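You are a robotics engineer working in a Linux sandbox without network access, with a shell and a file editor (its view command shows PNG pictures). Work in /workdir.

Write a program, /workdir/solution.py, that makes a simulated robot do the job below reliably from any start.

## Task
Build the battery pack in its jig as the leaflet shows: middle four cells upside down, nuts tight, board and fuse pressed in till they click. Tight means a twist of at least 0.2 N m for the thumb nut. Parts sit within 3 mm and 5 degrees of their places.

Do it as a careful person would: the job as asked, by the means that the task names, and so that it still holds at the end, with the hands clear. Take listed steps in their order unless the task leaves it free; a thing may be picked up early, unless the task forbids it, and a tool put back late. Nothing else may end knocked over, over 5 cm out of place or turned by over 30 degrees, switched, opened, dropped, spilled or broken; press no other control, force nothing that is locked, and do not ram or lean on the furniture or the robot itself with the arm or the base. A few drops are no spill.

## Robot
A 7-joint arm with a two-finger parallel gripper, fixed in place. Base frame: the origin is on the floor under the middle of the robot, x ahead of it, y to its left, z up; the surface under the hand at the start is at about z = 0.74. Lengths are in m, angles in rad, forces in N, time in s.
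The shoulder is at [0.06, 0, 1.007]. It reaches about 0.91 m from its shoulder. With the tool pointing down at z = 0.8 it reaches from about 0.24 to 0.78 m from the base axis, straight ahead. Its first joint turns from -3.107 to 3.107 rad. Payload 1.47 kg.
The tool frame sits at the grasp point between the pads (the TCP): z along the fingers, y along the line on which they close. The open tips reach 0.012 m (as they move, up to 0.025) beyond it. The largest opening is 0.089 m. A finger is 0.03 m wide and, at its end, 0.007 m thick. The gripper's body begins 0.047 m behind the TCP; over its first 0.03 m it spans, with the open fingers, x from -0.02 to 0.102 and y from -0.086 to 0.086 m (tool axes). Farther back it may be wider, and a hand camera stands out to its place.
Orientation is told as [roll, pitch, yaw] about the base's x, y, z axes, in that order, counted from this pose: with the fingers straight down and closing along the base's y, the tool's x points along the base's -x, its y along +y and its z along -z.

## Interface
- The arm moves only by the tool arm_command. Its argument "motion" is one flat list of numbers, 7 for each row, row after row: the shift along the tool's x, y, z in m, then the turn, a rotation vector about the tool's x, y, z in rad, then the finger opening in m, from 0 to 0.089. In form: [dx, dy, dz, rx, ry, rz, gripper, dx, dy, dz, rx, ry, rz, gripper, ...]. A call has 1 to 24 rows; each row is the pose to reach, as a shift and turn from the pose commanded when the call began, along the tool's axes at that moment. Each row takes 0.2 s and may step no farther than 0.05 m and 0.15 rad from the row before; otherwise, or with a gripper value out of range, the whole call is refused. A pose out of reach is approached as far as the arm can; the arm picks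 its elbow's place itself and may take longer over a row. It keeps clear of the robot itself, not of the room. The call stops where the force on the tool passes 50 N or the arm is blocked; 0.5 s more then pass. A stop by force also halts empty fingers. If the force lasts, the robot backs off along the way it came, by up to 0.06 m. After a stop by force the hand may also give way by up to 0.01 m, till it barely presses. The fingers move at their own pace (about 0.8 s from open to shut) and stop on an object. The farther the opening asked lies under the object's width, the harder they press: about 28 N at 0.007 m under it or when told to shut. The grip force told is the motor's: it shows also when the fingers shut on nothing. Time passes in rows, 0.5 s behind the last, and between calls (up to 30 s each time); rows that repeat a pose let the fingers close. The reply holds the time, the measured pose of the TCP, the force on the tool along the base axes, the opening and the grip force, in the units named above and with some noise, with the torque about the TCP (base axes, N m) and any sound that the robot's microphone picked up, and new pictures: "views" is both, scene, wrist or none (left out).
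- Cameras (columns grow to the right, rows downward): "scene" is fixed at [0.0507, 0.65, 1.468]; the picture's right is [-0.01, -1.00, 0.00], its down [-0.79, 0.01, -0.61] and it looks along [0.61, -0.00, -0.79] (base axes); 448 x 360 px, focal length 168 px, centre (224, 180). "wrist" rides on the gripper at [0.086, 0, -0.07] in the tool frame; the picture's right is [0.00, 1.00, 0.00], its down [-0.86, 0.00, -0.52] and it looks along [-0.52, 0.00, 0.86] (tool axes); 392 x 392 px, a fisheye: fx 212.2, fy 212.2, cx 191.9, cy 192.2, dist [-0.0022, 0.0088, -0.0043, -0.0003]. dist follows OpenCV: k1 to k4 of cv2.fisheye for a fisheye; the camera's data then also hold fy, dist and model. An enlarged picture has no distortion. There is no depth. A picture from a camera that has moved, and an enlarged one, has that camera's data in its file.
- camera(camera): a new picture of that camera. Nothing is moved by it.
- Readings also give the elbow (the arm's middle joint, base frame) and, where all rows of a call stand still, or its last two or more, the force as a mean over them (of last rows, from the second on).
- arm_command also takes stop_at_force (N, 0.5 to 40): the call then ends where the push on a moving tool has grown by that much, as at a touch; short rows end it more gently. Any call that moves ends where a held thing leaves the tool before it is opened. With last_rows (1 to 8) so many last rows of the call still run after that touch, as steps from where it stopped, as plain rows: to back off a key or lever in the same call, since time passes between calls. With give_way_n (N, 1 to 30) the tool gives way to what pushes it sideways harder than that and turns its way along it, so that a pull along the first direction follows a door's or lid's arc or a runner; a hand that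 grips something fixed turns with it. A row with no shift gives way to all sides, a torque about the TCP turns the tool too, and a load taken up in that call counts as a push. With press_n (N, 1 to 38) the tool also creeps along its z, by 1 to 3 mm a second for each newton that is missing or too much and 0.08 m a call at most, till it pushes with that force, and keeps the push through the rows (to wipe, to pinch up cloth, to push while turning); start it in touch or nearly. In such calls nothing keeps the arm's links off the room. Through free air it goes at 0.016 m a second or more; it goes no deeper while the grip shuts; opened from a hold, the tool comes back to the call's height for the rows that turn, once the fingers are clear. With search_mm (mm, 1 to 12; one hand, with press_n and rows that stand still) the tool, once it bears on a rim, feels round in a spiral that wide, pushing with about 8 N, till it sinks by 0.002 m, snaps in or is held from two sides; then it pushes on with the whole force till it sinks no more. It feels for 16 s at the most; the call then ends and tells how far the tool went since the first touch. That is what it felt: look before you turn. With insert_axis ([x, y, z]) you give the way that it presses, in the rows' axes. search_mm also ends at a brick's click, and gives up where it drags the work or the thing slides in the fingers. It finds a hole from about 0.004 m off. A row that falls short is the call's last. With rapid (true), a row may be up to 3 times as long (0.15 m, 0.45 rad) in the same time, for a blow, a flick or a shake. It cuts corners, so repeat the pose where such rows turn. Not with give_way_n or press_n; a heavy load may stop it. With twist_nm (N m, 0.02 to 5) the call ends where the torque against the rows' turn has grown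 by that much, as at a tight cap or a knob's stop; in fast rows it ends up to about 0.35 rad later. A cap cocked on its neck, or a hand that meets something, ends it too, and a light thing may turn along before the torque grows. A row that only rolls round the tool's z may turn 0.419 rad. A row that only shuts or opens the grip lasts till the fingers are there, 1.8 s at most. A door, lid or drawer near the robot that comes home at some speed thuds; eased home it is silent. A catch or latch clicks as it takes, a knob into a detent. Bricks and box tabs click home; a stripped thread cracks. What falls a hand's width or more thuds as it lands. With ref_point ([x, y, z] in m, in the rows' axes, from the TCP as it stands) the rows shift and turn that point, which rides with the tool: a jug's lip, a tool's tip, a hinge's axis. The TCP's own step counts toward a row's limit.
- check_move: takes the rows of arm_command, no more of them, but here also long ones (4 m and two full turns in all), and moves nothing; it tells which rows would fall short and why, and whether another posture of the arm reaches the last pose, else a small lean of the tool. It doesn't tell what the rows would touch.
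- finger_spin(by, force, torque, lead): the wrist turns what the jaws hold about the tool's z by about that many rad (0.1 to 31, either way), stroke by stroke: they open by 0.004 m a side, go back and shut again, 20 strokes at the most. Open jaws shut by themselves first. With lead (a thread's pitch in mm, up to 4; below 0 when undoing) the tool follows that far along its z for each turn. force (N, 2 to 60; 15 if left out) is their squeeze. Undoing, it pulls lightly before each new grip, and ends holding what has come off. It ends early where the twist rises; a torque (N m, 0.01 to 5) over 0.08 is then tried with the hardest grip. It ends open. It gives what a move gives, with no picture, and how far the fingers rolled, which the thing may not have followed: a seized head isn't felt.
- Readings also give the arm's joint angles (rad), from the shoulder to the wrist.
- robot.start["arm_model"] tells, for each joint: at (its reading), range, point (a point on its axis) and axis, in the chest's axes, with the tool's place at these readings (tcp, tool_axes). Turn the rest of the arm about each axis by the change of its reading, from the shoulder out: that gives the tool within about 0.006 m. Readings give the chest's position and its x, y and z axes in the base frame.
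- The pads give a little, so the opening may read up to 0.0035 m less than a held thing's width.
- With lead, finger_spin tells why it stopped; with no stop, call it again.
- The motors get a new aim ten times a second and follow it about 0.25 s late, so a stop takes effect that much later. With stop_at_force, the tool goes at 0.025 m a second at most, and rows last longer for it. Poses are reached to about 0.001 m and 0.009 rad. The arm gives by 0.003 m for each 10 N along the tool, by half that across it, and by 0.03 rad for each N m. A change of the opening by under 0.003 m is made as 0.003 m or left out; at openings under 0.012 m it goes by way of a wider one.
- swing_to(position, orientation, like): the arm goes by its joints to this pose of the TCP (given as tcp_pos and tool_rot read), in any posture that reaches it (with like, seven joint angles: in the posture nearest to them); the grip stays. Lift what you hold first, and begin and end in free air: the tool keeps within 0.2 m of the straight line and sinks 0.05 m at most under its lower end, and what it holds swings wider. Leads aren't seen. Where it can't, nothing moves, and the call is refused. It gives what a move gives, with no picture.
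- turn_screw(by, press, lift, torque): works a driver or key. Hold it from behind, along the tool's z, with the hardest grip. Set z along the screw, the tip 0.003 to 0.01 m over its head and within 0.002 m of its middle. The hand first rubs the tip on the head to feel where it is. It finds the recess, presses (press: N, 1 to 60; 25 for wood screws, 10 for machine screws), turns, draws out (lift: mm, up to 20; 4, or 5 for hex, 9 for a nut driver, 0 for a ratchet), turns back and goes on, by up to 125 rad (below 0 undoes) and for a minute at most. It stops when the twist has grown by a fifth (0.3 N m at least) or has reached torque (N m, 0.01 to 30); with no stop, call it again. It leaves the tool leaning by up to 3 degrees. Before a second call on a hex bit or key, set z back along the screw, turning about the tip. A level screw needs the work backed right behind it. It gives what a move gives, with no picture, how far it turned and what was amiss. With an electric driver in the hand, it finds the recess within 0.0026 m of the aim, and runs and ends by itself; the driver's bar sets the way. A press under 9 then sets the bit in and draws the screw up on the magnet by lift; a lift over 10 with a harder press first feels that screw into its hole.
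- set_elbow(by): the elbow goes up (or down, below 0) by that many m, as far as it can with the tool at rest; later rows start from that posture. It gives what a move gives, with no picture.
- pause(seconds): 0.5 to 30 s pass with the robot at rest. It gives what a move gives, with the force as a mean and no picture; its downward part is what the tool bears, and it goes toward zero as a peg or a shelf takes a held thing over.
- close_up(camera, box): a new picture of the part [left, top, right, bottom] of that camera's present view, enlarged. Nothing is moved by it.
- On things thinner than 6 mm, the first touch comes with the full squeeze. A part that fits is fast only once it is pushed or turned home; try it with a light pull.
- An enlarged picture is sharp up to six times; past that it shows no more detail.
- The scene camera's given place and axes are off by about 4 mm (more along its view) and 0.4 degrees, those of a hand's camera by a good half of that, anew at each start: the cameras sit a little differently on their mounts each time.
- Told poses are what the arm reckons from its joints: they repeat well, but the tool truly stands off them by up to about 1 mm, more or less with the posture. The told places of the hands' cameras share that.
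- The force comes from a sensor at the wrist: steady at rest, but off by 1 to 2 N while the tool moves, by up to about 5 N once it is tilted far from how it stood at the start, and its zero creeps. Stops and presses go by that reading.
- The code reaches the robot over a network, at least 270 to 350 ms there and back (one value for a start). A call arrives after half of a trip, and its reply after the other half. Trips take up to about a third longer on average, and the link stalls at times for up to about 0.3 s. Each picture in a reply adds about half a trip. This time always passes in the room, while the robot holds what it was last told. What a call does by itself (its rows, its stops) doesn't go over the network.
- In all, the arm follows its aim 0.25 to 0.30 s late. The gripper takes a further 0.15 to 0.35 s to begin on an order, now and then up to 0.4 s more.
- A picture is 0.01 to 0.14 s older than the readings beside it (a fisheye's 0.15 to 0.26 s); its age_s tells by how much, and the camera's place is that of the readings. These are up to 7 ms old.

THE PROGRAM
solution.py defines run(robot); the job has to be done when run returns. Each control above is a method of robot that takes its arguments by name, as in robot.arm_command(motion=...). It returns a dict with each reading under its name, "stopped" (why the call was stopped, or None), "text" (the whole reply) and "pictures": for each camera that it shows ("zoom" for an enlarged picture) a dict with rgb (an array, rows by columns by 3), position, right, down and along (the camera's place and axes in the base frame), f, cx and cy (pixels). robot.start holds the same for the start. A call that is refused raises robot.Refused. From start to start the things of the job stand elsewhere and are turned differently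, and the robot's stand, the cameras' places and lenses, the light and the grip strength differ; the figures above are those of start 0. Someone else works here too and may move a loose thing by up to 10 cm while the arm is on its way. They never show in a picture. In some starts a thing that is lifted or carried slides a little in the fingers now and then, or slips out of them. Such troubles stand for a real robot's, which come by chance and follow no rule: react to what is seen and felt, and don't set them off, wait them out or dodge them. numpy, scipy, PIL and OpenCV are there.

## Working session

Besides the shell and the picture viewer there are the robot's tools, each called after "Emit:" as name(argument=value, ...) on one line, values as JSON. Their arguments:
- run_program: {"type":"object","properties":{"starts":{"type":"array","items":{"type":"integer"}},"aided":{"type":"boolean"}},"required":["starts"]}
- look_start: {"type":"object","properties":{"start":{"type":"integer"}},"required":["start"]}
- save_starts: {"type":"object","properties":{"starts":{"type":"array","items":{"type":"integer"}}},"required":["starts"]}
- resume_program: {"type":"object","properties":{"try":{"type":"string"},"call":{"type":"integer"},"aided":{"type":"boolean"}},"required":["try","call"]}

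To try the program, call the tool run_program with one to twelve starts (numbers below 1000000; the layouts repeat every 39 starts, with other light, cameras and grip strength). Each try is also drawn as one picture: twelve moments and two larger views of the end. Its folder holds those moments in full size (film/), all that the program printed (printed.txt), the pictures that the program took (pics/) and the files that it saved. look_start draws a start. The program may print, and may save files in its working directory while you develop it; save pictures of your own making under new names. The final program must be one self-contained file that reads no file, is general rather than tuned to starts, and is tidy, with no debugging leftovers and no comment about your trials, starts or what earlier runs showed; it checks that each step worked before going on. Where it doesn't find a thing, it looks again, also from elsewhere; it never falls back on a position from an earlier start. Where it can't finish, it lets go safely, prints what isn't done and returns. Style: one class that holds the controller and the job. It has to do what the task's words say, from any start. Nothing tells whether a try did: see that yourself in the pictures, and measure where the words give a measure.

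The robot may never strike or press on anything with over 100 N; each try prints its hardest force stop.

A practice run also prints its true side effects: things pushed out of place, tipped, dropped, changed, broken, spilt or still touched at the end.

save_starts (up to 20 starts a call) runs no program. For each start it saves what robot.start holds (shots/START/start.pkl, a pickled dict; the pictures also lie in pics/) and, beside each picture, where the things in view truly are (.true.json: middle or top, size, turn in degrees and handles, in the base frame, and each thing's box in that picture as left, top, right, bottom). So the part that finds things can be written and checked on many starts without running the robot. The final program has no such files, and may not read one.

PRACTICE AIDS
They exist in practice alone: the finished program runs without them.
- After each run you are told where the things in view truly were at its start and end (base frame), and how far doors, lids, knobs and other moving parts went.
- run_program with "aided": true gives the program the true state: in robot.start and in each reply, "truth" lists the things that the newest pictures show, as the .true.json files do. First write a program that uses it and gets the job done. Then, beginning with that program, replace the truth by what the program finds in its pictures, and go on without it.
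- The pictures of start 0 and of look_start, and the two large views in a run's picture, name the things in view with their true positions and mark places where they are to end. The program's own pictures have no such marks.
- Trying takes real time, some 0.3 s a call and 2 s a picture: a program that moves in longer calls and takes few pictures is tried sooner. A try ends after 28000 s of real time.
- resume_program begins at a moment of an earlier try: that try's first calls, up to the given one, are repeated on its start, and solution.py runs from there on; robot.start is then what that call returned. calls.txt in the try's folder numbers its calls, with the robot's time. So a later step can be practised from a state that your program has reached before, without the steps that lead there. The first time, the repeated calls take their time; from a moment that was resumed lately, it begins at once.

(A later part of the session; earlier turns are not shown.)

```bash
cd /workdir; ls; wc -l src/*; cat build.sh; cat mk.py
```

```text
__pycache__
build.sh
dev
lg.sh
mk.py
mont.py
ov.py
pics
runs
shots
solution.py
src
start0
sum.sh
   236 src/1_geom.py
   301 src/2_parts.py
   319 src/3_vision.py
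   264 src/4_arm.py
   318 src/5_see.py
   600 src/6_job.py
   124 src/9_dev.py
  2162 total
#!/bin/bash
# ./build.sh [final|lib]
cd /workdir
case "$1" in
 final) cat src/[1-6]_*.py | grep -v '#DBG' > solution.py ;;
 lib) cat src/[1-6]_*.py > dev/lib.py ;;
 *) cat src/[1-6]_*.py src/9_dev.py > solution.py; cat src/[1-6]_*.py > dev/lib.py ;;
esac
python3 -m py_compile solution.py && wc -l solution.py
#!/usr/bin/env python3
"mk.py [--from RUN STEP] [--last K] [--hook FILE] : dev build"
import sys,glob,base64,pickle,zlib,subprocess
sys.path.insert(0,'/workdir/dev')
from show import rundir
a=sys.argv[1:]
lib=''.join(open(f).read() for f in sorted(glob.glob('/workdir/src/[1-6]_*.py')))
open('/workdir/dev/lib.py','w').write(lib)
s=lib+open('/workdir/src/9_dev.py').read()
if '--from' in a:
    i=a.index('--from'); run=rundir(a[i+1])
    raw=open('%s/state%02d.bin'%(run,int(a[i+2])),'rb').read()
    print('resume',run.split('/')[-1],'call',pickle.loads(zlib.decompress(raw))[1])
    s=s.replace('RESUME = None','RESUME = %r'%base64.b64encode(raw))
if '--last' in a: s=s.replace('LAST = None','LAST = %d'%int(a[a.index('--last')+1]))
if '--skip' in a: s=s.replace('SKIP = ()','SKIP = '+a[a.index('--skip')+1])
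if '--tries' in a: s=s.replace('ATTEMPTS = 7','ATTEMPTS = '+a[a.index('--tries')+1])
if '--once' in a: s=s.replace('ATTEMPTS = 7','ATTEMPTS = 1')
if '--hook' in a: s+='\n'+open(a[a.index('--hook')+1]).read()+'\nHOOK = hook\n'
open('/workdir/solution.py','w').write(s); compile(s,'solution.py','exec'); print('ok',len(s.splitlines()))
```

```bash
cd /workdir; cat src/1_geom.py src/2_parts.py
```

```text
"""Builds the battery pack in its jig, in the order of the leaflet.

The parts are found by colour in the wrist camera's pictures and then measured by fitting their
edges. Poses are 4 x 4 matrices in the base frame. A part's frame has z up as the part sits in the
pack, x towards the pack's red end and its origin in the middle of its foot.
"""
import re
from contextlib import contextmanager, suppress
from functools import lru_cache
from itertools import chain, product
from types import SimpleNamespace

import cv2
import numpy as np
from numpy.linalg import inv, norm
from scipy.spatial.transform import Rotation

MM = 0.001
TABLE = 0.74
OPEN = 0.089
FINGERS_DOWN = np.diag([-1.0, 1.0, -1.0])
STRAIGHT_ELBOW = 0.4
MAST = np.array([-0.11, 0.19])


# ---------------------------------------------------------------- geometry

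def twist(v):
    """The pose that shifts by v[:3] and turns by the rotation vector v[3:]."""
    T = np.eye(4)
    T[:3, :3] = cv2.Rodrigues(np.array(v[3:], float))[0]
    T[:3, 3] = v[:3]
    return T


def untwist(T):
    return np.r_[T[:3, 3], Rotation.from_matrix(T[:3, :3]).as_rotvec()]


def pose(x=0.0, y=0.0, z=0.0, yaw=0.0):
    return twist([x, y, z, 0, 0, yaw])


def pitch(degrees):
    return twist([0, 0, 0, 0, np.radians(degrees), 0])


def raised(T, by):
    return pose(z=by) @ T


def apply(T, points):
    return np.asarray(points) @ T[:3, :3].T + T[:3, 3]


def wrap(angle):
    return (angle + np.pi) % (2 * np.pi) - np.pi


def yaw_of(T):
    """The way that a frame's x points, told by its y, which stays level when it is tilted."""
    return np.arctan2(-T[0, 1], T[1, 1])


def upright(T):
    return abs(T[2, 2]) > 0.9


def angle_between(A, B):
    return np.arccos(np.clip(((A[:3, :3] * B[:3, :3]).sum() - 1) / 2, -1, 1))


def apart(A, B):
    return norm(A[:2, 3] - B[:2, 3])


def tool_pose(x, y, z, heading, tilt=0.0):
    """Fingers down and the camera towards heading; a tilt (degrees) lifts the camera's side."""
    return pose(x, y, z, heading + np.pi) @ pitch(180 + tilt)


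def heading_of(tool):
    return wrap(yaw_of(tool) + np.pi)


def turns(count):
    return np.arange(count) * 2 * np.pi / count


def grid(xs, ys, zs):
    return np.array(list(product(xs, ys, zs)), float) * MM


def box(x0, x1, y0, y1, z0, z1, rounding=0.0):
    """A solid, given in mm: its middle, half sizes and the radius of its upright edges, in m."""
    low, high = np.array([x0, y0, z0]) * MM, np.array([x1, y1, z1]) * MM
    return (low + high) / 2, (high - low) / 2, rounding * MM


def distance_to(solid, points):
    middle, half, rounding = solid
    q = np.abs(points - middle) - half
    x, y, z = q[:, 0] + rounding, q[:, 1] + rounding, q[:, 2]
    side = np.hypot(np.maximum(x, 0), np.maximum(y, 0)) + np.minimum(np.maximum(x, y), 0) - rounding
    return np.hypot(np.maximum(side, 0), np.maximum(z, 0)) + np.minimum(np.maximum(side, z), 0)


def hides(solid, eye, points):
    """Which of the points the solid hides from the eye."""
    middle, half, rounding = solid
    half = half - np.array([rounding, rounding, 0]) * 0.15
    way = points - eye + 1e-12
    a, b = (middle - half - eye) / way, (middle + half - eye) / way
    enter, leave = np.minimum(a, b).max(-1), np.maximum(a, b).min(-1)
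    return (enter < leave) & (enter > 0) & (enter < 1 - MM / norm(way, axis=-1))


def skin(solid, spacing):
    """Points spread over a solid's faces."""
    middle, half, _ = solid
    axes = [np.linspace(-h, h, int(np.ceil(2 * h / spacing)) + 1) for h in half]
    points = np.stack(np.meshgrid(*axes), -1).reshape(-1, 3)
    return points[(np.abs(points) > half - 1e-9).any(1)] + middle


# ---------------------------------------------------------------- the hand

def tip_of(gap):
    """How far the fingertips, which swing on links, reach beyond the TCP at this opening."""
    return np.sqrt(0.055 ** 2 - (gap / 2 - 0.009) ** 2) - 0.030


def hand_solids(gap):
    """The fingers (first four), their links and the gripper's body, in the tool frame."""
    h, t = gap / 2 / MM, tip_of(gap) / MM
    solids = []
    for width, thick, z0, z1 in ((15, 7, t - 18, t), (16, 11, t - 40, t - 18),
                                 (18, 24, t - 58, t - 40), (20, 42, -77, t - 58)):
        solids += [box(-width, width, h, h + thick, z0, z1), box(-width, width, -h - thick, -h, z0, z1)]
    return solids + [box(-22, 22, -50, 50, -77, -42), box(-38, 38, -55, 55, -170, -52)]


@lru_cache(maxsize=None)
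def hand_skin(gap):
    """Points on the fingers, and points on the rest of the hand, its camera and the wrist."""
    solids = hand_solids(gap)
    rest = [skin(s, 0.011) for s in solids[4:-1]]
    rest += [skin(s, 0.016) for s in (solids[-1], box(55, 104, -28, 28, -120, -55))]
    rest += [skin(box(-45, 45, -45, 45, -210, -170), 0.03), skin(box(-62, 62, -70, 70, -300, -210), 0.04)]
    return np.vstack([skin(s, 0.004) for s in solids[:4]]), np.vstack(rest)


def top_grasps(width, height, alongs=(0,), headings=(0, np.pi), leans=((0, 0),), frame=np.eye(4), deep=10):
    """Grasps from above, with the fingers' lowest point at this height in a frame of the part (mm).

    A grasp is the tool's pose in the part's frame and the width between the pads. A lean is a tilt
    and a roll, in degrees. The pads' lowest mm, by deep, are centred on the place along the frame's x.
    """
    grasps, tip = [], tip_of(width * MM) / MM
    for (tilt, roll), along, heading in product(leans, alongs, headings):
        tool = tool_pose(0, 0, 0, heading, tilt) @ twist([0, 0, 0, np.radians(roll), 0, 0])
        pad = apply(tool, grid(range(-15, 16), [0], tip - np.arange(20)))
        middle = pad[pad[:, 2] < pad[:, 2].min() + deep * MM].mean(0)
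        lowest = apply(tool, grid((-15, 15), (-width / 2, width / 2), [tip]))[:, 2].min()
        shift = np.array([along, 0, height]) * MM - [*middle[:2], lowest]
        grasps.append(SimpleNamespace(tool=frame @ pose(*shift) @ tool, width=width * MM))
    return grasps


def slant_grasp(width, tilt, height, depth, frame=np.eye(4)):
    """A grasp by one corner of the fingers, which allows a quarter turn between lying and standing.

    With the part LYING, the tool has this tilt, and the corner is its lowest point: at this height
    on the part's z axis and by depth below it (mm).
    """
    tool = tool_pose(0, 0, 0, np.pi if tilt > 0 else 0, tilt)
    corner = apply(tool, [-np.sign(tilt) * 0.015, 0, tip_of(width * MM)])
    shift = np.array([height, 0, -depth]) * MM - corner
    return SimpleNamespace(tool=frame @ inv(LYING) @ pose(*shift) @ tool, width=width * MM)


def fingertips_at(point, heading, tilt=0):
    """The tool's pose at which the shut fingers' lowest edge is at this point."""
    tool = tool_pose(0, 0, 0, heading, tilt)
    return pose(*point - apply(tool, [-np.sign(tilt) * 0.015, 0, tip_of(0)])) @ tool


LYING = pitch(90)


# ---------------------------------------------------------------- the arm

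def arm_of(start):
    """The arm's joints and its tool, in the base frame, at the readings of the arm's model."""
    model, chest, tool = start["arm_model"], pose(*start["chest position"]), np.eye(4)
    chest[:3, :3] = Rotation.from_matrix(np.transpose(start["chest axes"])).as_matrix()
    tool[:3, :3], tool[:3, 3] = Rotation.from_matrix(np.transpose(model["tool_axes"])).as_matrix(), model["tcp"]
    return SimpleNamespace(at=np.array(model["at"]), range=np.array(model["range"]), tool=chest @ tool,
                           points=apply(chest, model["point"]), axes=model["axis"] @ chest[:3, :3].T)


def forward(arm, joints):
    """The tool's pose at these joint angles, and a point and the direction of each joint's axis."""
    T, points, axes = np.eye(4), [], []
    for point, axis, angle in zip(arm.points, arm.axes, joints - arm.at):
        points.append(apply(T, point))
        axes.append(T[:3, :3] @ axis)
        step = twist([0, 0, 0, *axis * angle])
        step[:3, 3] = point - step[:3, :3] @ point
        T = T @ step
    return T @ arm.tool, np.array(points), np.array(axes)


def posture(arm, tool):
    """Joint angles for a pose: elbow up, well within their ranges and clear of the robot's mast; else None."""
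    wrist = apply(tool, [0, 0, -0.25]) - arm.points[1]
    if norm(wrist) > 0.74 or norm(wrist[:2]) < 0.2:
        return None
    azimuth = np.arctan2(wrist[1], wrist[0])
    joints = np.array([azimuth, 0.1, 0, 1.9, 0, 1.1, wrap(azimuth - heading_of(tool))])
    for round_ in range(40):
        reached, points, axes = forward(arm, joints)
        error = np.r_[tool[:3, 3] - reached[:3, 3], 0.3 * untwist(tool @ inv(reached))[3:]]
        J = np.r_[np.cross(axes, reached[:3, 3] - points).T, 0.3 * axes.T]
        solve = J.T @ inv(J @ J.T + 1e-4 * np.eye(6))
        ease = -joints * [0, 0, 0.5, 0, 0.1, 0, 0] * (round_ < 25)
        step = solve @ (error - J @ ease) + ease
        joints += step * min(1, 0.4 / (np.abs(step).max() + 1e-9))
        joints[6] = wrap(joints[6])
        if np.abs(step).max() < 0.003:
            break
    within = (joints > arm.range[:, 0] + 0.15).all() and (joints < arm.range[:, 1] - 0.15).all()
    elbow_up = abs(joints[2]) < 0.6 and joints[3] > STRAIGHT_ELBOW + 0.25
    links = np.vstack([np.linspace(points[3], points[5], 8), np.linspace(points[6], tool[:3, 3], 5)])
    clear = norm(links[:, :2] - MAST, axis=1).min() > 0.11
    return joints if norm(error) < MM and within and elbow_up and clear else None

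# ---------------------------------------------------------------- the parts
#
# A part has marks (points, with the colours that they show) to find it by, and edges to measure it
# by. An edge point is a row: place, tangent, outward direction and the colour step that is expected
# from outside to inside (ANY where it isn't known). All sizes here are in mm.

MAT, GREY, DARK, RED, ORANGE, YELLOW, BLUE, TEAL, OTHER = (1 << k for k in range(9))
ANY = np.zeros(3)
BRIGHTER = np.ones(3) / 3
REDDER = np.array([1.0, -0.6, -0.4])
BLUER = np.array([0.0, -1.0, 1.0])
PALER = np.array([0.0, 0.4, 0.6])

POCKETS = [(x, y) for x in np.arange(-62.5, 63, 25) for y in (12.5, -12.5)]
STUDS = (-96, 96)


def but(colours):
    return 511 & ~colours


def circle(radius, z, count=8):
    return np.c_[radius * np.cos(turns(count)), radius * np.sin(turns(count)), np.full(count, z)] * MM


def border(hx, hy, z, nx, ny):
    return np.vstack([grid(np.linspace(-hx, hx, nx), (-hy, hy), [z]),
                      grid((-hx, hx), np.linspace(-hy, hy, ny + 2)[1:-1], [z])])


def edge_rows(points, tangent, outward, step):
    return np.hstack([np.broadcast_to(v, points.shape) for v in (points * MM, tangent, outward, step)])


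def line(a, b, outward, step, count):
    a, b = np.array(a, float), np.array(b, float)
    points = a + np.outer(np.arange(1, count + 1) / (count + 1), b - a)
    return edge_rows(points, (b - a) / norm(b - a), outward, step)


def ring(x, y, z, radius, step, count=16):
    out = circle(1 / MM, 0, count)
    return edge_rows(out * radius + [x, y, z], np.cross([0, 0, 1], out), out, step)


def rect(x0, x1, y0, y1, z, step, nx, ny):
    return np.vstack([line((x0, y0, z), (x1, y0, z), (0, -1, 0), step, nx),
                      line((x0, y1, z), (x1, y1, z), (0, 1, 0), step, nx),
                      line((x0, y0, z), (x0, y1, z), (-1, 0, 0), step, ny),
                      line((x1, y0, z), (x1, y1, z), (1, 0, 0), step, ny)])


def outline(low, high, eye, step, counts):
    """The edges of a block that stand against the background; counts for those along x, y and z."""
    ends, rows = np.array([low, high], float), [np.zeros((0, 12))]
    for k in np.nonzero(counts)[0]:
        i, j = (k + 1) % 3, (k + 2) % 3
        for si, sj in ((0, 0), (0, 1), (1, 0), (1, 1)):
            a, b, out = ends[0].copy(), ends[1].copy(), np.zeros(3)
            a[i] = b[i] = ends[si, i]
            a[j] = b[j] = ends[sj, j]
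            out[i], out[j] = 2 * si - 1, 2 * sj - 1
            if ((eye - a)[i] * out[i] > 0) != ((eye - a)[j] * out[j] > 0):
                rows.append(line(a, b, out, step, counts[k]))
    return np.vstack(rows)


def flanks(x, y, z0, z1, radius, eye, step, count):
    """The two lines along which an upright cylinder stands against the background."""
    way = eye[:2] - [x, y]
    if norm(way) < 1.5 * radius:
        return np.zeros((0, 12))
    angles = np.arctan2(way[1], way[0]) + np.array([-1, 1]) * np.arccos(radius / norm(way))
    outs = np.c_[np.cos(angles), np.sin(angles), [0, 0]]
    return np.vstack([line(o * radius + [x, y, z0], o * radius + [x, y, z1], o, step, count) for o in outs])


def facing(rows, eye):
    return rows[((eye * MM - rows[:, :3]) * rows[:, 6:9]).sum(1) > 0]


def jig_edges(eye):
    rows = [rect(104, 111, -26, 26, 25.8, REDDER, 2, 14)]
    rows += [ring(x, y, 25.8, 12.1, -BRIGHTER, 12) for x, y in POCKETS]
    for k, x in zip((-1, 1), STUDS):
        rows += [flanks(x, 0, 68, 90, 2.9, eye, ANY, 6), ring(x, 0, 62.8, 5.9, ANY, 12),
                 line((-105, 28 * k, 25.8), (105, 28 * k, 25.8), (0, k, 0), ANY, 20)]
    return rows


def cell_end(z, plus):
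    if plus:
        return [ring(0, 0, z, 9.55, REDDER, 24), ring(0, 0, z, 4.3, PALER, 12)]
    return [ring(0, 0, z, 7.2, BRIGHTER, 24)]


def cell_edges(eye):
    band = facing(ring(0, 0, 9.65, 10.45, PALER, 20), eye)
    band[:, 6:9] = 0, 0, -1
    rows = [flanks(0, 0, 2, 68, 10.45, eye, ANY, 14), band]
    for z, plus, seen in ((69.6, True, eye[2] > 80), (0.4, False, eye[2] < -10)):
        rows += cell_end(z, plus) if seen else [facing(ring(0, 0, z, 10.3, ANY, 24), eye)]
    return rows


def upper_edges(eye):
    return [outline((-112, -28, 0), (112, 28, 14), eye, ANY, (24, 8, 0)),
            rect(104, 111, -26, 26, 14, REDDER, 2, 12),
            rect(-75, 23.8, -25, 25, 14, ANY, 10, 8), rect(26.2, 75, -25, 25, 14, ANY, 5, 8),
            *[ring(x, 0, 14, 3.55, ANY, 10) for x in STUDS]]


def strip_edges(eye, half):
    rows = [rect(-half, half, -23.9, 23.9, 1.4, REDDER, int(half / 2), 12)]
    if abs(eye[1]) > 0.1 * eye[2]:
        y = np.sign(eye[1])
        rows += [line((-5.5, y, 20), (5.5, y, 20), (0, 0, 1), -BRIGHTER, 8),
                 line((8 * y, y, 4), (8 * y, y, 17), (y, 0, 0), -BRIGHTER, 6),
                 line((-8 * y, y, 4), (-8 * y, y, 17), (-y, 0, 0), -BRIGHTER, 6)]
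    return rows


def lid_edges(eye):
    return [outline((-112, -28, 0), (112, 28, 5), eye, ANY, (24, 8, 0)),
            rect(105, 111, -26, 26, 5, np.array([0, -1, 0]), 2, 12),
            *[rect(x - 9.6, x + 9.6, -2.6, 2.6, 5, ANY, 6, 2) for x in (-25, 50)],
            *[ring(x, 0, 5, 3.55, ANY, 10) for x in STUDS]]


def nut_edges(eye):
    slope = eye[2] / norm(eye)
    rows = [ring(0, 0, 15 * (slope > 0), 3.35, ANY, 14)] if abs(slope) > 0.15 else []
    if slope > 0.6:
        return rows + [ring(0, 0, 15, 12.1, ANY, 28)]
    hub = facing(ring(0, 0, 0, 7.5, ANY, 20), eye)
    if slope < -0.6:
        return rows + [hub, ring(0, 0, 4, 12.1, ANY, 28)]
    hub = hub[~hides(box(-12, 12, -12, 12, 4, 15), eye * MM, hub[:, :3])]
    return rows + [hub, flanks(0, 0, 4, 15, 12.9, eye, ANY, 5),
                   *[facing(ring(0, 0, z, 12.3, ANY, 28), eye) for z in (4.1, 14.9)]]


def board_edges(eye):
    rows = [outline((-52, -22, 4), (52, 22, 5.6), eye, BLUER, (22, 10, 0))]
    rows += [line((-23, 13.1 * k, 18.8), (1, 13.1 * k, 18.8), (0, k, 0), BRIGHTER, 6) for k in (-1, 1)]
    rows += [rect(x - 8, x + 8, y - 0.8, y + 0.8, 10.8, np.array([1, 0, -0.3]), 4, 1)
             for x in (-37.5, 37.5) for y in (-3.5, 3.5)]
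    return rows


def fuse_edges(eye):
    body = outline((-1.95, -9.15, 6.7), (1.95, 9.15, 14), eye, REDDER, (0, 10 * (eye[2] > 6), 4))
    head = outline((-2.7, -9.4, 16.7), (2.7, 9.4, 19.08), eye, REDDER, (0, 6, 0))
    rows = [body[body[:, 8] <= 0], head[head[:, 8] > 0]]
    for y in (-4.6, 4.6):
        blade = outline((-0.3, y - 2.65, 0), (0.3, y + 2.65, 6.5), eye, ANY, (0, 5, 3))
        blade = blade[blade[:, 8] <= 0]
        rows.append(blade[~hides(box(-2.1, 2.1, -9.3, 9.3, 6.5, 19), eye * MM, blade[:, :3])])
    return rows


def socket_edges(eye):
    near = np.sign(eye[0])
    rows = [outline((-5, -12, -2.7), (5, 12, 6.5), eye, ANY, (0, 0, 6))]
    for k in (-1, 1):
        rows += [line((5 * k, -7.5, 6.5), (5 * k, 7.5, 6.5), (k, 0, 0), BRIGHTER * k * near, 8),
                 line((1.8 * k, -7.5, 6.5), (1.8 * k, 7.5, 6.5), (k, 0, 0), -BRIGHTER, 6),
                 line((-5, 8.8 * k, 6.5), (5, 8.8 * k, 6.5), (0, k, 0), -BRIGHTER, 4)]
    return rows


def leaflet_edges(eye):
    return [line((-215, 0, 2), (215, 0, 2), (0, -1, 0), BRIGHTER, 30),
            *[line((215 * k, 0, 2), (215 * k, 70, 133), (k, 0, 0), BRIGHTER, 10) for k in (-1, 1)]]


def part(name, edges, solids, marks, symmetry=1, rest=np.eye(4), grasps=(), rough=(), sure=0.74):
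    """A kind of thing, resting in one way.

    symmetry is the number of equal turns about its z (0 where it is round), and rest its pose over
    the surface. Its grasps serve to put it into the pack, the rough ones only to move it about.
    It counts as seen where its marks agree with a picture by a share of sure.
    """
    points = np.vstack([skin(solid, 0.011) for solid in solids])
    return SimpleNamespace(name=name, edges=edges, solids=solids, marks=marks, symmetry=symmetry, rest=rest,
                           grasps=list(grasps), rough=list(rough), sure=sure, skin=points,
                           corners=np.array(list(product(*zip(points.min(0), points.max(0))))))


def strip(name, half):
    return part(name, lambda eye: strip_edges(eye, half),
                [box(-half, half, -24, 24, 0, 1.5), box(-8, 8, -1, 1, 0, 20)],
                [(border(half - 4, 20, 1.5, int(half / 5), 3), ORANGE),
                 (grid((-half - 4, half + 4), (-16, -8, 0, 8, 16), [1.5]), but(ORANGE)),
                 (grid(np.linspace(6 - half, half - 6, 6), (-28, 28), [1.5]), but(ORANGE))], 2,
                grasps=top_grasps(2, 7, leans=TILTS),
                rough=top_grasps(2, 5, leans=FAR) + top_grasps(16, 4, leans=TILTS + FAR, frame=CROSSWISE)
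                + top_grasps(16, 4, leans=product((0, 15, -15, 30), (8, -8, 15, -15)), frame=CROSSWISE))


def cell(name, marks, **more):
    return part(name, cell_edges, [box(-10.5, 10.5, -10.5, 10.5, 0, 70, 10.5)], marks, 0, **more)


def tipped_nut(rest, grasps):
    """A nut that doesn't stand on its hub. Its grasps serve to turn it over by a quarter."""
    return part(NUT.name, nut_edges, NUT.solids, NUT.marks, 0, rest, grasps,
                top_grasps(26, 2, leans=TILTS + FAR, frame=inv(rest)))


TILTS = [(tilt, 0) for tilt in (0, 10, -10, 20, -20, 30)]
FAR = [(38, 0), (46, 0), (54, 0)]
ROLLS = [(tilt, roll) for roll in (4, -4, 8, -8) for tilt in (0, 12, -12, 24)]
CROSSWISE = pose(yaw=np.pi / 2)
UPSIDE_DOWN = pose(z=0.07, yaw=np.pi) @ pitch(180)
CELL_LYING = pose(z=0.0105) @ LYING @ pose(z=-0.035)
FUSE_LYING = pose(z=0.0022) @ pitch(87.5) @ pose(z=-0.012)
ON_EDGE = pose(z=0.013) @ pitch(-90) @ pose(z=-0.0095)
ON_HEAD = pose(z=0.015, yaw=np.pi) @ pitch(180)
BAND = grid([-9], (-5.5, -2, 2, 5.5), (3, 6.5))
PLUS_END = [slant_grasp(21, tilt, 61, 7) for tilt in (60, 50, 65)]
MINUS_END = [slant_grasp(21, tilt, 61, 7, UPSIDE_DOWN) for tilt in (60, 50, 65)]

LEAFLET = part("leaflet", leaflet_edges,
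               [box(-218, 218, 0.53 * z - 1, 160, z, z + 30) for z in range(0, 270, 30)],
               [(grid(np.linspace(-190, 190, 9), [4], [8]), GREY),
                (np.vstack([grid((-207, 207), [0.53 * z], [z]) for z in (15, 35, 55, 75)]), GREY),
                (grid(np.linspace(-200, 200, 11), [-14], [0]), MAT),
                (np.vstack([grid((-230, 230), [0.53 * z - 4], [z]) for z in (5, 20, 35)]), MAT)])
JIG = part("jig", jig_edges,
           [box(-140, 140, -40, 40, -8, 5), box(-120, 120, -37, 37, 0, 12), box(-112, 112, -28, 28, 0, 26),
            *[box(x - 6, x + 6, -6, 6, 0, 63, 6) for x in STUDS],
            *[box(x - 3, x + 3, -3, 3, 0, 93, 3) for x in STUDS]],
           [(grid([107.5], (-20, -14, 14, 20), [26]), RED),
            (grid((-104, -84, 84), (-20, -14, 14, 20), [26]), DARK),
            (grid((-132, 132), (-14, -7, 7, 14), [0]), GREY | YELLOW),
            (grid((-90, -45, 0, 45, 90), (-56, 56), [5]), but(DARK))], rest=pose(z=0.008), sure=0.6)
TRAY = part("tray", lambda eye: [outline((-87, -66, 0), (87, 66, 21), eye, BRIGHTER, (20, 16, 0))],
            [box(-87, 87, -66, 66, 0, 21)],
            [(border(82, 61, 21, 7, 4), GREY | TEAL | RED), (grid((-42, 0, 42), (-21, 21), [21]), but(MAT)),
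             (grid((-98, 98), (-40, -20, 0, 20, 40), [10]), but(GREY)),
             (grid((-60, -30, 0, 30, 60), (-77, 77), [10]), but(GREY))], 2, sure=0.7)
REST = part("lid rest", lambda eye: [outline((-90, -20, -18), (150, 20, 0), eye, BRIGHTER, (24, 6, 0))],
            [box(-90, 150, -20, 20, -18, 0), box(115, 150, -20, 20, 0, 8)],
            [(grid(np.linspace(-84, 144, 12), (-14, 0, 14), [0]), GREY),
             (grid(np.linspace(-80, 140, 8), (-26, 26), [-5]), but(GREY)),
             (grid((-98, 158), (-10, 0, 10), [-5]), but(GREY))], rest=pose(z=0.018))
CELL = cell("cell", [(circle(6.5, 70), RED), (circle(13.5, 70), but(RED)), (grid([0], [0], (20, 35, 50)), but(MAT))],
            grasps=top_grasps(21, 59, headings=[0]) + top_grasps(21, 56, headings=[0], leans=TILTS[1::2]),
            rough=top_grasps(21, 52, headings=[0], leans=FAR), sure=0.9)
LYING_CELL = cell("lying cell", [(grid([-9], (-5, 0, 5), (63, 59, 13)), TEAL), (BAND, DARK),
                                 (grid([-10], [0], np.linspace(20, 52, 5)), TEAL | DARK | GREY),
                                 (np.vstack([grid([0], (-15, 15), (6, 20, 35, 50, 64)), grid([0], (-4, 4), (-9, 79))]),
                                  but(TEAL))],
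                  rest=CELL_LYING, rough=top_grasps(21, 3, leans=TILTS + ROLLS, frame=inv(CELL_LYING))
                  + top_grasps(70, 3, (0, 8, -8), leans=TILTS, frame=inv(CELL_LYING) @ CROSSWISE))
UPPER = part("upper cell holder", upper_edges,
             [box(-112, 112, -28, 28, 0, 9.2), *[box(-112, 112, y, y + 3, 0, 14) for y in (-28, 25)],
              *[box(*ends, -28, 28, 0, 14) for ends in ((-112, -75), (23.8, 26.2), (75, 112))]],
             [(grid([107.5], (-20, -10, 0, 10, 20), [14]), RED),
              (grid((-106, -85, 85), (-21, -12, 12, 21), [14]), GREY),
              (grid((-50, -25, 0, 50), [0], [9]), GREY), (border(121, 37, 7, 8, 2), but(GREY))],
             grasps=top_grasps(56, 2, (0, 20, -20, 40, -40), leans=TILTS[:3] + ROLLS),
             rough=top_grasps(56, 2, (60, -60), leans=TILTS))
LID = part("clamp lid", lid_edges, [box(-112, 112, -28, 28, 0, 5)],
           [(grid([108], (-20, -10, 0, 10, 20), [5]), RED | ORANGE),
            (grid(np.linspace(-106, 96, 8), (-21, 21), [5]), YELLOW), (border(119, 35, 3, 8, 2), but(YELLOW))],
           grasps=top_grasps(56, -3, (0, 20, -20, 40, -40)) + top_grasps(56, 0.8, (0, 20, -20))
           + top_grasps(56, -6, (0, 30, -30), leans=TILTS[1:3] + ROLLS))
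BOARD = part("circuit board", board_edges,
             [box(-52, 52, -22, 22, 0, 5.6), box(-23, 1, -13.1, 13.1, 0, 18.8), box(11, 21, -12, 12, 0, 14.8)],
             [(np.vstack([grid((-47, -36, 36, 47), (-17, 17), [5.6]), grid((-48, 48), (-10, 10), [5.6])]), BLUE),
              (grid((-19, -11, -3), (-9, 0, 9), [17]), GREY), (grid([16], (-8, -3, 3, 8), [14.8]), DARK),
              (border(57, 27, 4, 6, 2), but(BLUE))],
             grasps=top_grasps(26.2, 8, [-11], leans=TILTS),
             rough=top_grasps(26.2, 7.5, [-11], leans=FAR + ROLLS)
             + [grasp for along, heading in ((-10, 0), (10, np.pi))
                for grasp in top_grasps(44, 7.5, [along], [heading], FAR[1:], pose(-0.001) @ CROSSWISE)])
LONG_STRIP, SHORT_STRIP = strip("long copper strip", 48.2), strip("short copper strip", 23.2)
NUT = part("thumb nut", nut_edges, [box(-13, 13, -13, 13, 0, 15, 13)],
           [(np.vstack([circle(8.5, 15, 10), circle(4, 15)]), YELLOW), (circle(17, 15, 12), but(YELLOW))], 0,
           grasps=top_grasps(26, 4, headings=[0]), rough=top_grasps(26, 2, headings=[0], leans=TILTS[1:] + FAR),
           sure=0.85)
NUT_ON_EDGE = tipped_nut(ON_EDGE, [slant_grasp(26, 66, 0.5, -1.5, LYING), slant_grasp(26, 62, 2.5, -1.5, LYING)])
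NUT_ON_HEAD = tipped_nut(ON_HEAD, [slant_grasp(26, 66, 0, -1, ON_HEAD @ LYING)])
FUSE = part("fuse", fuse_edges, [box(-2.8, 2.8, -9.6, 9.6, 6.5, 19), box(-0.4, 0.4, -7.3, 7.3, 0, 6.5)],
            [(grid([-2], (-6.5, 0, 6.5), (9, 12.5, 16.5)), ORANGE), (grid([0], (-4.6, 4.6), (1.8, 3.6)), GREY),
             (grid([0], (-14, 14), (9, 12.5, 16)), but(ORANGE | RED)),
             (grid([0], (-5, 5), (1.5, 24)), but(ORANGE | RED))],
            2, FUSE_LYING, [slant_grasp(19, tilt, 15.3, 1.6) for tilt in (62, 57)],
            top_grasps(19, 0.8, (1, 9, -7), leans=TILTS[:1], frame=inv(FUSE_LYING))
            + top_grasps(19, 0.8, [1], leans=TILTS[1:] + FAR, frame=inv(FUSE_LYING), deep=4), sure=0.9)
PACK = part("finished pack", None, [box(-112, 112, -28, 28, 0, 98)], [])
SOCKET = part("fuse socket", socket_edges, [box(-5, 5, -12, 12, -2.7, 6.5)], [])
FUSE_BODY = np.array([2.4, 9.3, 6.2]) * MM
TUMBLED = part("tumbled fuse", lambda eye: [np.zeros((0, 12))], [box(-8, 8, -8, 8, -6, 6, 8)],
               [(circle(2.5, 0, 6), ORANGE), (circle(18, 0, 16), but(ORANGE | RED))], 1, pose(z=0.009), sure=0.95)

# Things are sought in this order: what may hide or carry another comes first.
SOUGHT = [LEAFLET, JIG, TRAY, CELL, UPPER, LID, REST, BOARD, LYING_CELL, LONG_STRIP, SHORT_STRIP, NUT, FUSE, TUMBLED]
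```

```bash
cd /workdir; cat src/6_job.py | head -420
```

```text
    # ------------------------------------------------------------ handling

    def find(self, *parts):
        """The loose things of these kinds, the surest first; looks round if none is beyond doubt."""
        for search in range(3):
            known = [thing for part in parts for thing in sorted(self.loose(part), key=lambda thing: -thing.score)]
            known.sort(key=lambda thing: thing.doubts)
            if known and known[0].doubts <= search + 1:
                return [thing for thing in known if thing.doubts == known[0].doubts]
            if search < 2:
                self.grip(OPEN)
                self.survey(wide=search > 0)
        raise RuntimeError(f"no {parts[0].name} is to be seen")

    def confirm(self, thing):
        """Makes sure from where the hand is that a thing lies where the map has it, and measures it."""
        self.look()
        if not any(other is thing for other in self.things):
            raise RuntimeError(f"the {thing.part.name} isn't where it was")
        if not self.measure(thing):
            thing.doubts += 1
            raise RuntimeError(f"the {thing.part.name} doesn't look like one from near by")

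    def inspect(self, thing):
        """Goes to look at a thing from above."""
        self.opening = max(self.opening, 0.05)
        self.travel(self.viewpoints(apply(thing.pose, thing.part.corners.mean(0)), 0.22)[0])
        self.confirm(thing)

    def take(self, thing, grasps):
        """Picks a thing up. Tells whether there was room for one of these grasps."""
        for looks in range(5):
            way = next(self.ways_to_take(thing, grasps), None)
            if way is None:
                return False
            tool = way[0] @ way[1].tool
            if looks and apart(self.aim, tool) < 0.015 and angle_between(self.aim, tool) < 0.3:
                self.seize(thing, *way)
                self.rise()
                return True
            self.opening = max(self.opening, 0.05)
            self.travel(raised(tool, HOVER))
            self.confirm(thing)
        raise RuntimeError(f"the {thing.part.name} doesn't stay put")

    def seize(self, thing, T, grasp, spare):
        """Comes down on a thing at the pose T from just over it, grips it and lifts it a little."""
        tool, self.opening = T @ grasp.tool, grasp.width + spare
        over = raised(tool, HOVER)
        self.follow(self.line(self.aim, over, 0.03) + self.line(over, raised(tool, 0.03), 0.008))
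        if self.feel(tool) > 0.002 and self.feel(tool, 3) > 0.002:
            self.shunned.append(tool)
            self.move(raised(self.aim, HOVER))
            raise RuntimeError(f"the fingers met something on their way down to the {thing.part.name}")
        self.grip(grasp.width - 0.012)
        if self.is_empty(grasp) or self.gap > grasp.width + 0.003:
            self.grip(grasp.width + spare)
            self.move(raised(self.aim, HOVER))
            raise RuntimeError(f"the fingers didn't close on the {thing.part.name}")
        centred = grasp.tool @ twist(-untwist(inv(self.tool) @ tool) * [1, 0, 1, 0, 1, 0])
        self.held, self.grasp = thing, SimpleNamespace(tool=centred, width=grasp.width)
        thing.in_pack = False
        self.move(raised(self.aim, 0.025), 0.008)

    def retake(self, thing, way):
        """Picks up a thing that has just been measured."""
        self.travel(raised(way[0] @ way[1].tool, HOVER))
        self.seize(thing, *way)
        self.rise()

    def let_go(self, spare=0.01):
        """Opens the fingers a little and draws them up off the thing."""
        thing, self.held = self.held, None
        self.grip(self.grasp.width + spare)
        across = self.aim[:3, 1]
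        self.move(pose(*0.02 * ([0, 0, 1] - across * across[2])) @ self.aim, 0.01)
        return thing

    def set_down(self, part, then=()):
        """Sets the held thing on a free spot of the mat as this part.

        There a grasp of then is to fit it, or else a rough one, with which it can be moved on.
        """
        for _ in range(4):
            T = next(chain(self.places_for(part, then), self.places_for(part, part.rough)), None)
            if T is None:
                break
            self.travel(raised(T @ self.grasp.tool, HOVER))
            self.look()
            self.check_hold()
            tool = self.just_over(T)
            if self.has_room(tool, self.grasp.width, 0.01) and self.has_berth(self.held, T, 0.009):
                self.move(raised(tool, 0.028))
                if self.feel(raised(tool, -0.005), 3, 0.002) < 0.01:
                    thing = self.let_go()
                    thing.part, thing.pose, thing.doubts = part, T, 0
                    return thing
                self.move(raised(tool, HOVER))
            self.avoided.append(T[:2, 3])
        raise RuntimeError(f"there is no free spot for the {part.name}")

    def just_over(self, T):
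        """The tool's pose that holds its load just over a pose on the mat, with the fingers clear of the mat."""
        tool = T @ self.grasp.tool
        return raised(tool, 0.002 + max(0, TABLE - apply(tool, hand_skin(self.grasp.width)[0])[:, 2].min()))

    def has_berth(self, thing, T, margin):
        """Whether a thing at this pose on the mat keeps this far from the others."""
        return self.room(apply(raised(T, margin + MM), thing.part.skin), thing) > margin

    def places_for(self, part, then):
        corners = apply(part.rest, part.corners)
        for margin in (0.012, 0.002):
            for spot in self.free_spots(np.abs(corners[:, :2]).max(0).min() + 2 * margin):
                poses = [pose(*spot, TABLE, yaw) @ part.rest for yaw in turns(12)]
                for T in sorted(poses, key=lambda T: angle_between(T @ self.grasp.tool, self.aim)):
                    tools = [self.just_over(T)] + [T @ grasp.tool for grasp in then[:1]]
                    if self.is_mat(apply(T, part.skin)) and self.has_berth(self.held, T, 0.01 + margin) and all(
                            self.has_room(tool, grasp.width, SPARE + margin) and self.reaches(tool)
                            for tool, grasp in zip(tools, [self.grasp, *then])):
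                        yield T

    def is_mat(self, points):
        return self.mat[self.on_map(points[:, :2])].mean() > 0.9

    def ways_to_shove(self, thing):
        """Poses of the fingertips behind a thing, and shifts after which the hand can take it."""
        points = apply(thing.pose, thing.part.skin)
        foot = np.r_[points[:, :2].mean(0), max(points[:, 2].min(), TABLE)]
        out = foot[:2] - self.arm.points[0, :2]
        walls = [wall for wall in self.things
                 if wall is not thing and distance_to(wall.part.solids[0], apply(inv(wall.pose), points)).min() < 0.03]
        headings = [yaw_of(wall.pose) + turn for wall in walls for turn in turns(4)]
        headings += [np.arctan2(out[1], out[0]) + turn for turn in sorted(wrap(turns(24)), key=abs)]
        for length, heading in product((0.03, 0.07, 0.13, 0.2), headings):
            back, side = pose(yaw=heading)[:3, :2].T
            shifts = [pose(*-back * way) for way in np.linspace(0, length, 7)]
            if not (all(self.has_berth(thing, shift @ thing.pose, 0.0001) for shift in shifts[2:])
                    and self.is_mat(apply(shifts[-1], points))):
                continue
            behind = foot + back * (((points - foot) @ back).max() + 0.005)
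            tools = (fingertips_at(behind + side * aside * MM + back * 0.004 * np.tan(np.radians(tilt)), heading, tilt)
                     for aside in (0, 4, -4, 8, -8, 12, -12) for tilt in (10, 30, 45, 55))
            tool = next((tool for tool in tools if all(self.has_room(raised(shift @ tool, 0.002), RAKE, 0, thing)
                                                       for shift in shifts) and self.reaches(tool)), None)
            if tool is not None and any(self.ways_to_take(thing, thing.part.grasps + thing.part.rough, shifts[-1])):
                yield tool, shifts[-1]

    def shove(self, thing):
        """Pushes a thing over the mat with the fingertips, to where the hand can take it."""
        way = None if thing.part is CELL else next(self.ways_to_shove(thing), None)
        if way is None:
            raise RuntimeError(f"there is no room to take the {thing.part.name}")
        tool, shift = way
        self.grip(RAKE)
        self.travel(raised(tool, 0.025))
        if self.feel(raised(tool, -0.003), 3, 0.002) < 0.005:
            start = raised(self.aim, 0.002)
            self.follow([start, start])
            self.follow(self.line(start, shift @ start, 0.004), stop_at_force=8)
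            thing.pose = pose(*(self.tool - start)[:2, 3] * 0.85) @ thing.pose
        else:
            self.shunned.append(tool)
        self.move(self.aim @ pose(z=-0.03), 0.01)
        self.inspect(thing)

    def topple(self, fuse, face):
        """Tips a fuse that stands on the mat over its face. Tells whether the fingertips had room for that."""
        for side, turn in product((1, -1), turns(4)):
            way = side * face[:2] / norm(face[:2])
            tool = fingertips_at(np.r_[fuse.pose[:2, 3], TABLE + 0.009], np.arctan2(way[1], way[0]) + turn)
            start, end, beyond = (pose(*way * length) @ tool for length in (-0.026, 0.002, 0.025))
            if self.reaches(start) and all(self.has_room(raised(T, -0.006), 0, 0) for T in (start, tool, beyond)):
                self.grip(0)
                self.travel(raised(start, 0.03))
                self.feel(start, 3)
                self.follow(self.line(self.aim, end, 0.004), stop_at_force=4)
                return True
        return False

    def lay_flat(self, fuse):
        """Sees to a fuse that doesn't lie flat on the mat: topples it, or else carries it to a free spot."""
        axes = self.measure_tumbled(fuse)
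        if axes is None:
            return
        if not (abs(axes[0, 2]) < 0.2 and fuse.pose[2, 3] < TABLE + 0.012 and self.topple(fuse, axes[0])):
            heights = np.arange(-4, np.abs(axes[:, 2]) @ FUSE_BODY / MM - 1)
            grasps = (grasp for height, aside in product(heights, (0, 0.002, -0.002))
                      for axis, width in zip(axes, (5, 19)) if abs(axis[2]) < 0.65
                      for grasp in top_grasps(width, height, (0, 4, -4), leans=TILTS + FAR[:1], deep=4,
                                              frame=pose(yaw=np.arctan2(-axis[0], axis[1])) @ pose(y=aside)))
            way = next(self.ways_to_take(fuse, grasps), None)
            if way is None:
                raise RuntimeError("there is no room to take the fuse")
            self.retake(fuse, way)
            self.set_down(TUMBLED)
        self.forget(fuse)
        self.opening = 0.05
        self.move(raised(self.aim, HOVER))
        self.look()

    def put_aside(self, thing, then=()):
        """Moves a thing, with any grasp, to a free spot where a grasp of then fits it."""
        for tries in range(4):
            if self.take(thing, thing.part.rough + thing.part.grasps):
                return self.set_down(thing.part, then)
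            (self.shove if tries else self.inspect)(thing)
        raise RuntimeError(f"there is no room to take the {thing.part.name}")

    def retrieve(self):
        """Looks for the thing that has slipped. Where it has fallen onto others, it is set on the mat."""
        part = {CELL.name: LYING_CELL, NUT.name: NUT}.get(self.lost.part.name, self.lost.part)
        thing = self.find_perched(part, self.lost.pose)
        way = thing and next(self.ways_to_take(thing, part.rough + part.grasps), None)
        if way:
            self.retake(thing, way)
            self.set_down(part)
        self.lost = None

    def rider_on(self, carrier):
        """A loose thing that lies on this one, if there is any."""
        middle, half, _ = carrier.part.solids[0]
        for thing in sorted(self.things, key=lambda thing: thing.doubts):
            aside = np.abs(apply(inv(carrier.pose), thing.pose[:3, 3]) - middle) - half
            if (self.is_loose(thing) and thing.part not in (*FIXED, carrier.part) and thing.doubts < 2
                    and thing.pose[2, 3] > carrier.pose[2, 3] + 0.003 and aside[:2].max() < 0.005):
                return thing
        return None

    def fetch(self, thing, grasps):
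        """Takes a thing with one of these grasps; where none fits, it first moves it to a free spot."""
        for _ in range(5 if thing.part in CARRIERS else 0):
            self.inspect(thing)
            rider = self.rider_on(thing)
            if rider is None:
                break
            (self.lay_flat if rider.part in (FUSE, TUMBLED) else self.put_aside)(rider)
        if not self.take(thing, grasps):
            self.put_aside(thing, grasps)
            if not self.take(thing, grasps):
                raise RuntimeError(f"there is no room to take the {thing.part.name}")

    # ------------------------------------------------------------ putting parts into the pack

    def placed(self, part, near=None):
        """The thing of this kind that is in the pack (near a pose), if there is one."""
        return next((thing for thing in self.things if thing.part is part and thing.in_pack
                     and (near is None or apart(thing.pose, near) < 0.01)), None)

    def seat(self, x, y, z, base=None):
        """A pose over the jig (mm), in line with a part that is in the pack, if one is given."""
        T = self.placed(base).pose if base else self.jig.pose
        return pose(*T[:2, 3], self.jig.pose[2, 3], yaw_of(T)) @ pose(x * MM, y * MM, z * MM)

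    def way_in(self, target, most=0.02):
        """The pose of the held part in the pack, and how far over it, under most, the fingers have to let go."""
        ways = []
        for T in self.equals(self.held.part, target):
            tool = T @ self.grasp.tool
            if self.reaches(tool):
                drop = next((drop for drop in np.arange(0, most, MM)
                             if self.has_room(raised(tool, drop), self.grasp.width, 0.006)), None)
                if drop is not None:
                    ways.append((drop + 0.001 * abs(posture(self.arm, tool)[6]), len(ways), T, drop))
        if not ways:
            raise RuntimeError(f"there is no way to put the {self.held.part.name} in")
        return min(ways)[2:]

    def bears(self, way, force):
        """Presses with this force at most, and takes the load off. Tells whether the tool sank by less than way."""
        level = self.tool[2, 3] - way
        self.push(force, way + MM)
        borne = self.tool[2, 3] > level
        self.push(0)
        return borne

    def hold_over(self, target, height):
        """Brings the held part to this height over a pose, as it is seen to sit in the fingers."""
        for looks in range(3):
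            hover = raised(target @ self.grasp.tool, height)
            if looks and norm(hover[:3, 3] - self.aim[:3, 3]) < 0.003 and angle_between(hover, self.aim) < 0.03:
                break
            self.travel(hover)
            if not self.check_hold():
                raise RuntimeError(f"the {self.held.part.name} doesn't sit in the fingers as it should")

    def insert(self, target, depth, within=0.00035):
        """Lowers the held part to a pose, where it could be stopped at depth over it by a rim.

        Where it is stopped, it is tried a little to each side. Gives the pose that the part is to have.
        """
        name, (target, drop) = self.held.part.name, self.way_in(target)
        self.hold_over(target, depth + 0.008)
        goal, slack = raised(target @ self.grasp.tool, drop), min(0.003, max(depth / 2, 0.002))
        self.settle(raised(goal, depth + 0.006 - drop), within)
        goal = raised(self.aim, goal[2, 3] - self.aim[2, 3])
        for x, y in PROBES:
            tried = pose(*self.jig.pose[:3, :3] @ [x * MM, y * MM, 0]) @ goal
            if x or y:
                over = raised(tried, self.tool[2, 3] - goal[2, 3] + 0.005)
                self.follow([raised(self.aim, 0.005), over])
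            short = self.feel(tried, 5, 0.003 if depth > 0.01 else 0.0015)
            print('   insert', name, 'drop', drop, 'probe', x, y, 'short', round(short, 4))  #DBG
            if short < slack or not self.bears(short - slack, 8):
                return target
        self.move(raised(goal, depth + 0.01), 0.008)
        raise RuntimeError(f"the {name} doesn't go in")

    def plug(self, seat):
        """Pushes the held fuse into its socket, lined up with it by sight. Gives its pose there.

        As the small grip may slip before the fuse clicks, it is pushed only till the springs hold it.
        """
        seat = self.way_in(seat, 0.004)[0]
        self.hold_over(seat, 0.0145)
        for aside in (0, 0.8, -0.8):
            seen = self.find_socket(seat) @ pose(aside * MM)
            goal = seen @ self.grasp.tool
            self.settle(raised(goal, 0.0095), 0.0003)
            print('   plug', aside, 'settled', (apply(inv(seen), self.held.pose[:3, 3]) / MM).round(2))  #DBG
            height = 0.003 + self.feel(raised(self.aim, -0.0065), 3, 0.0015)
            for force in range(12, 31, 3):
                self.push(force, height - 0.002, goal)
                height = self.tool[2, 3] - goal[2, 3]
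                print('   plug', force, (apply(inv(seen), self.held.pose[:3, 3]) / MM).round(2), ((self.force - self.idle) @ seen[:3, :3]).round(1), self.clicked)  #DBG
                if self.clicked or not 0.002 < height < 0.006:
                    break
            self.push(6)
            print('   plug eased', (apply(inv(seen), self.held.pose[:3, 3]) / MM).round(2), ((self.force - self.idle) @ seen[:3, :3]).round(1), self.clicked)  #DBG
            if height < 0.006:
                return seat if self.clicked else raised(seat, 0.003)
            self.follow([raised(self.aim, 0.005)])
            self.move(raised(goal, 0.0145))
        raise RuntimeError("the fuse doesn't go in")

    def leave(self, target):
        """Lets go of a part in the pack. Tells whether it then sits at its place."""
        thing = self.let_go(0.006)
        thing.pose, thing.in_pack, self.opening = target, True, max(self.opening, 0.05)
        self.move(raised(self.aim, 0.04))
        return self.sits(thing, target)

    def put_in(self, target, depth, within=0.00035):
        """Puts the held part at its place; where it comes to lie askew, it takes it and tries again."""
        thing = self.held
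        for _ in range(3):
            seat = self.insert(target, depth, within)
            if self.leave(seat) or self.sits_as_seen_from_above(thing, seat):
                return
            if thing.score < SEEN:
                self.forget(thing)
                break
            way = next(self.ways_to_take(thing, [self.grasp] + thing.part.grasps), None)
            if way is None:
                break
            self.retake(thing, way)
        raise RuntimeError(f"the {thing.part.name} doesn't sit at its place")

    def press_home(self):
        """Pushes harder and harder till a click is heard; then takes the load off."""
        start = self.tool
        for force in (12, 23, 34, 45):
            self.push(force, over=start)
            print('   push', force, self.tool[:3, 3], self.force, self.clicked)  #DBG
            if self.clicked:
                break
        self.push(0)

    def press_on(self, part, seat):
        """Presses a part home with the fingertips. Tells whether they met it where it should be."""
        top = max((middle + [0, 0, half[2]] for middle, half, _ in part.solids), key=lambda point: point[2])
        tools = [fingertips_at(apply(seat, top), yaw_of(seat) + turn) for turn in turns(4)]
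        tool = next((tool for tool in tools if self.reaches(tool)), tools[0])
        self.grip(0)
        self.travel(raised(tool, 0.02))
        met = 0.002 < self.feel(raised(tool, -0.004), 3, 0.002) < 0.012
        print('   fingertips', round((self.tool - tool)[2, 3], 4))  #DBG
        if met:
            self.press_home()
        self.move(raised(self.aim, 0.03))
        self.grip(0.05)
        self.move(raised(self.aim, 0.03))
        return met

    def click_home(self, thing, seat):
        """Makes sure that a part in the pack has clicked and sits; if not, it is pressed home."""
        seat = min(self.equals(thing.part, seat), key=lambda T: angle_between(T, thing.pose))
        left = thing.pose
        if self.clicked and self.is_seated(thing, seat):
            return
        if thing.score < SEEN:
            self.sits_as_seen_from_above(thing, left)
        if thing.score < SEEN or not self.press_on(thing.part, seat):
            self.forget(thing)
            raise RuntimeError(f"the {thing.part.name} hasn't stayed in its place")
        if not (self.clicked and self.is_seated(thing, seat)):
            raise RuntimeError(f"the {thing.part.name} hasn't clicked home")

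    # ------------------------------------------------------------ the steps

    def get_ready(self):
        self.find_jig()
        self.calibrate()
        self.survey()
        self.build([("making room", self.clear_round_jig)])

    def clear_round_jig(self):
        """Moves a strip away from the jig where the pack, once it has grown, would be in the hand's way."""
        for thing in self.loose(LONG_STRIP) + self.loose(SHORT_STRIP):
            with self.pack_foreseen():
                cramped = not any(self.ways_to_take(thing, thing.part.grasps))
            if cramped and not thing.doubts and self.take(thing, thing.part.grasps + thing.part.rough):
                with self.pack_foreseen():
                    self.set_down(thing.part, thing.part.grasps)

    @contextmanager
    def pack_foreseen(self):
        pack = self.add(PACK, self.jig.pose)
        try:
```

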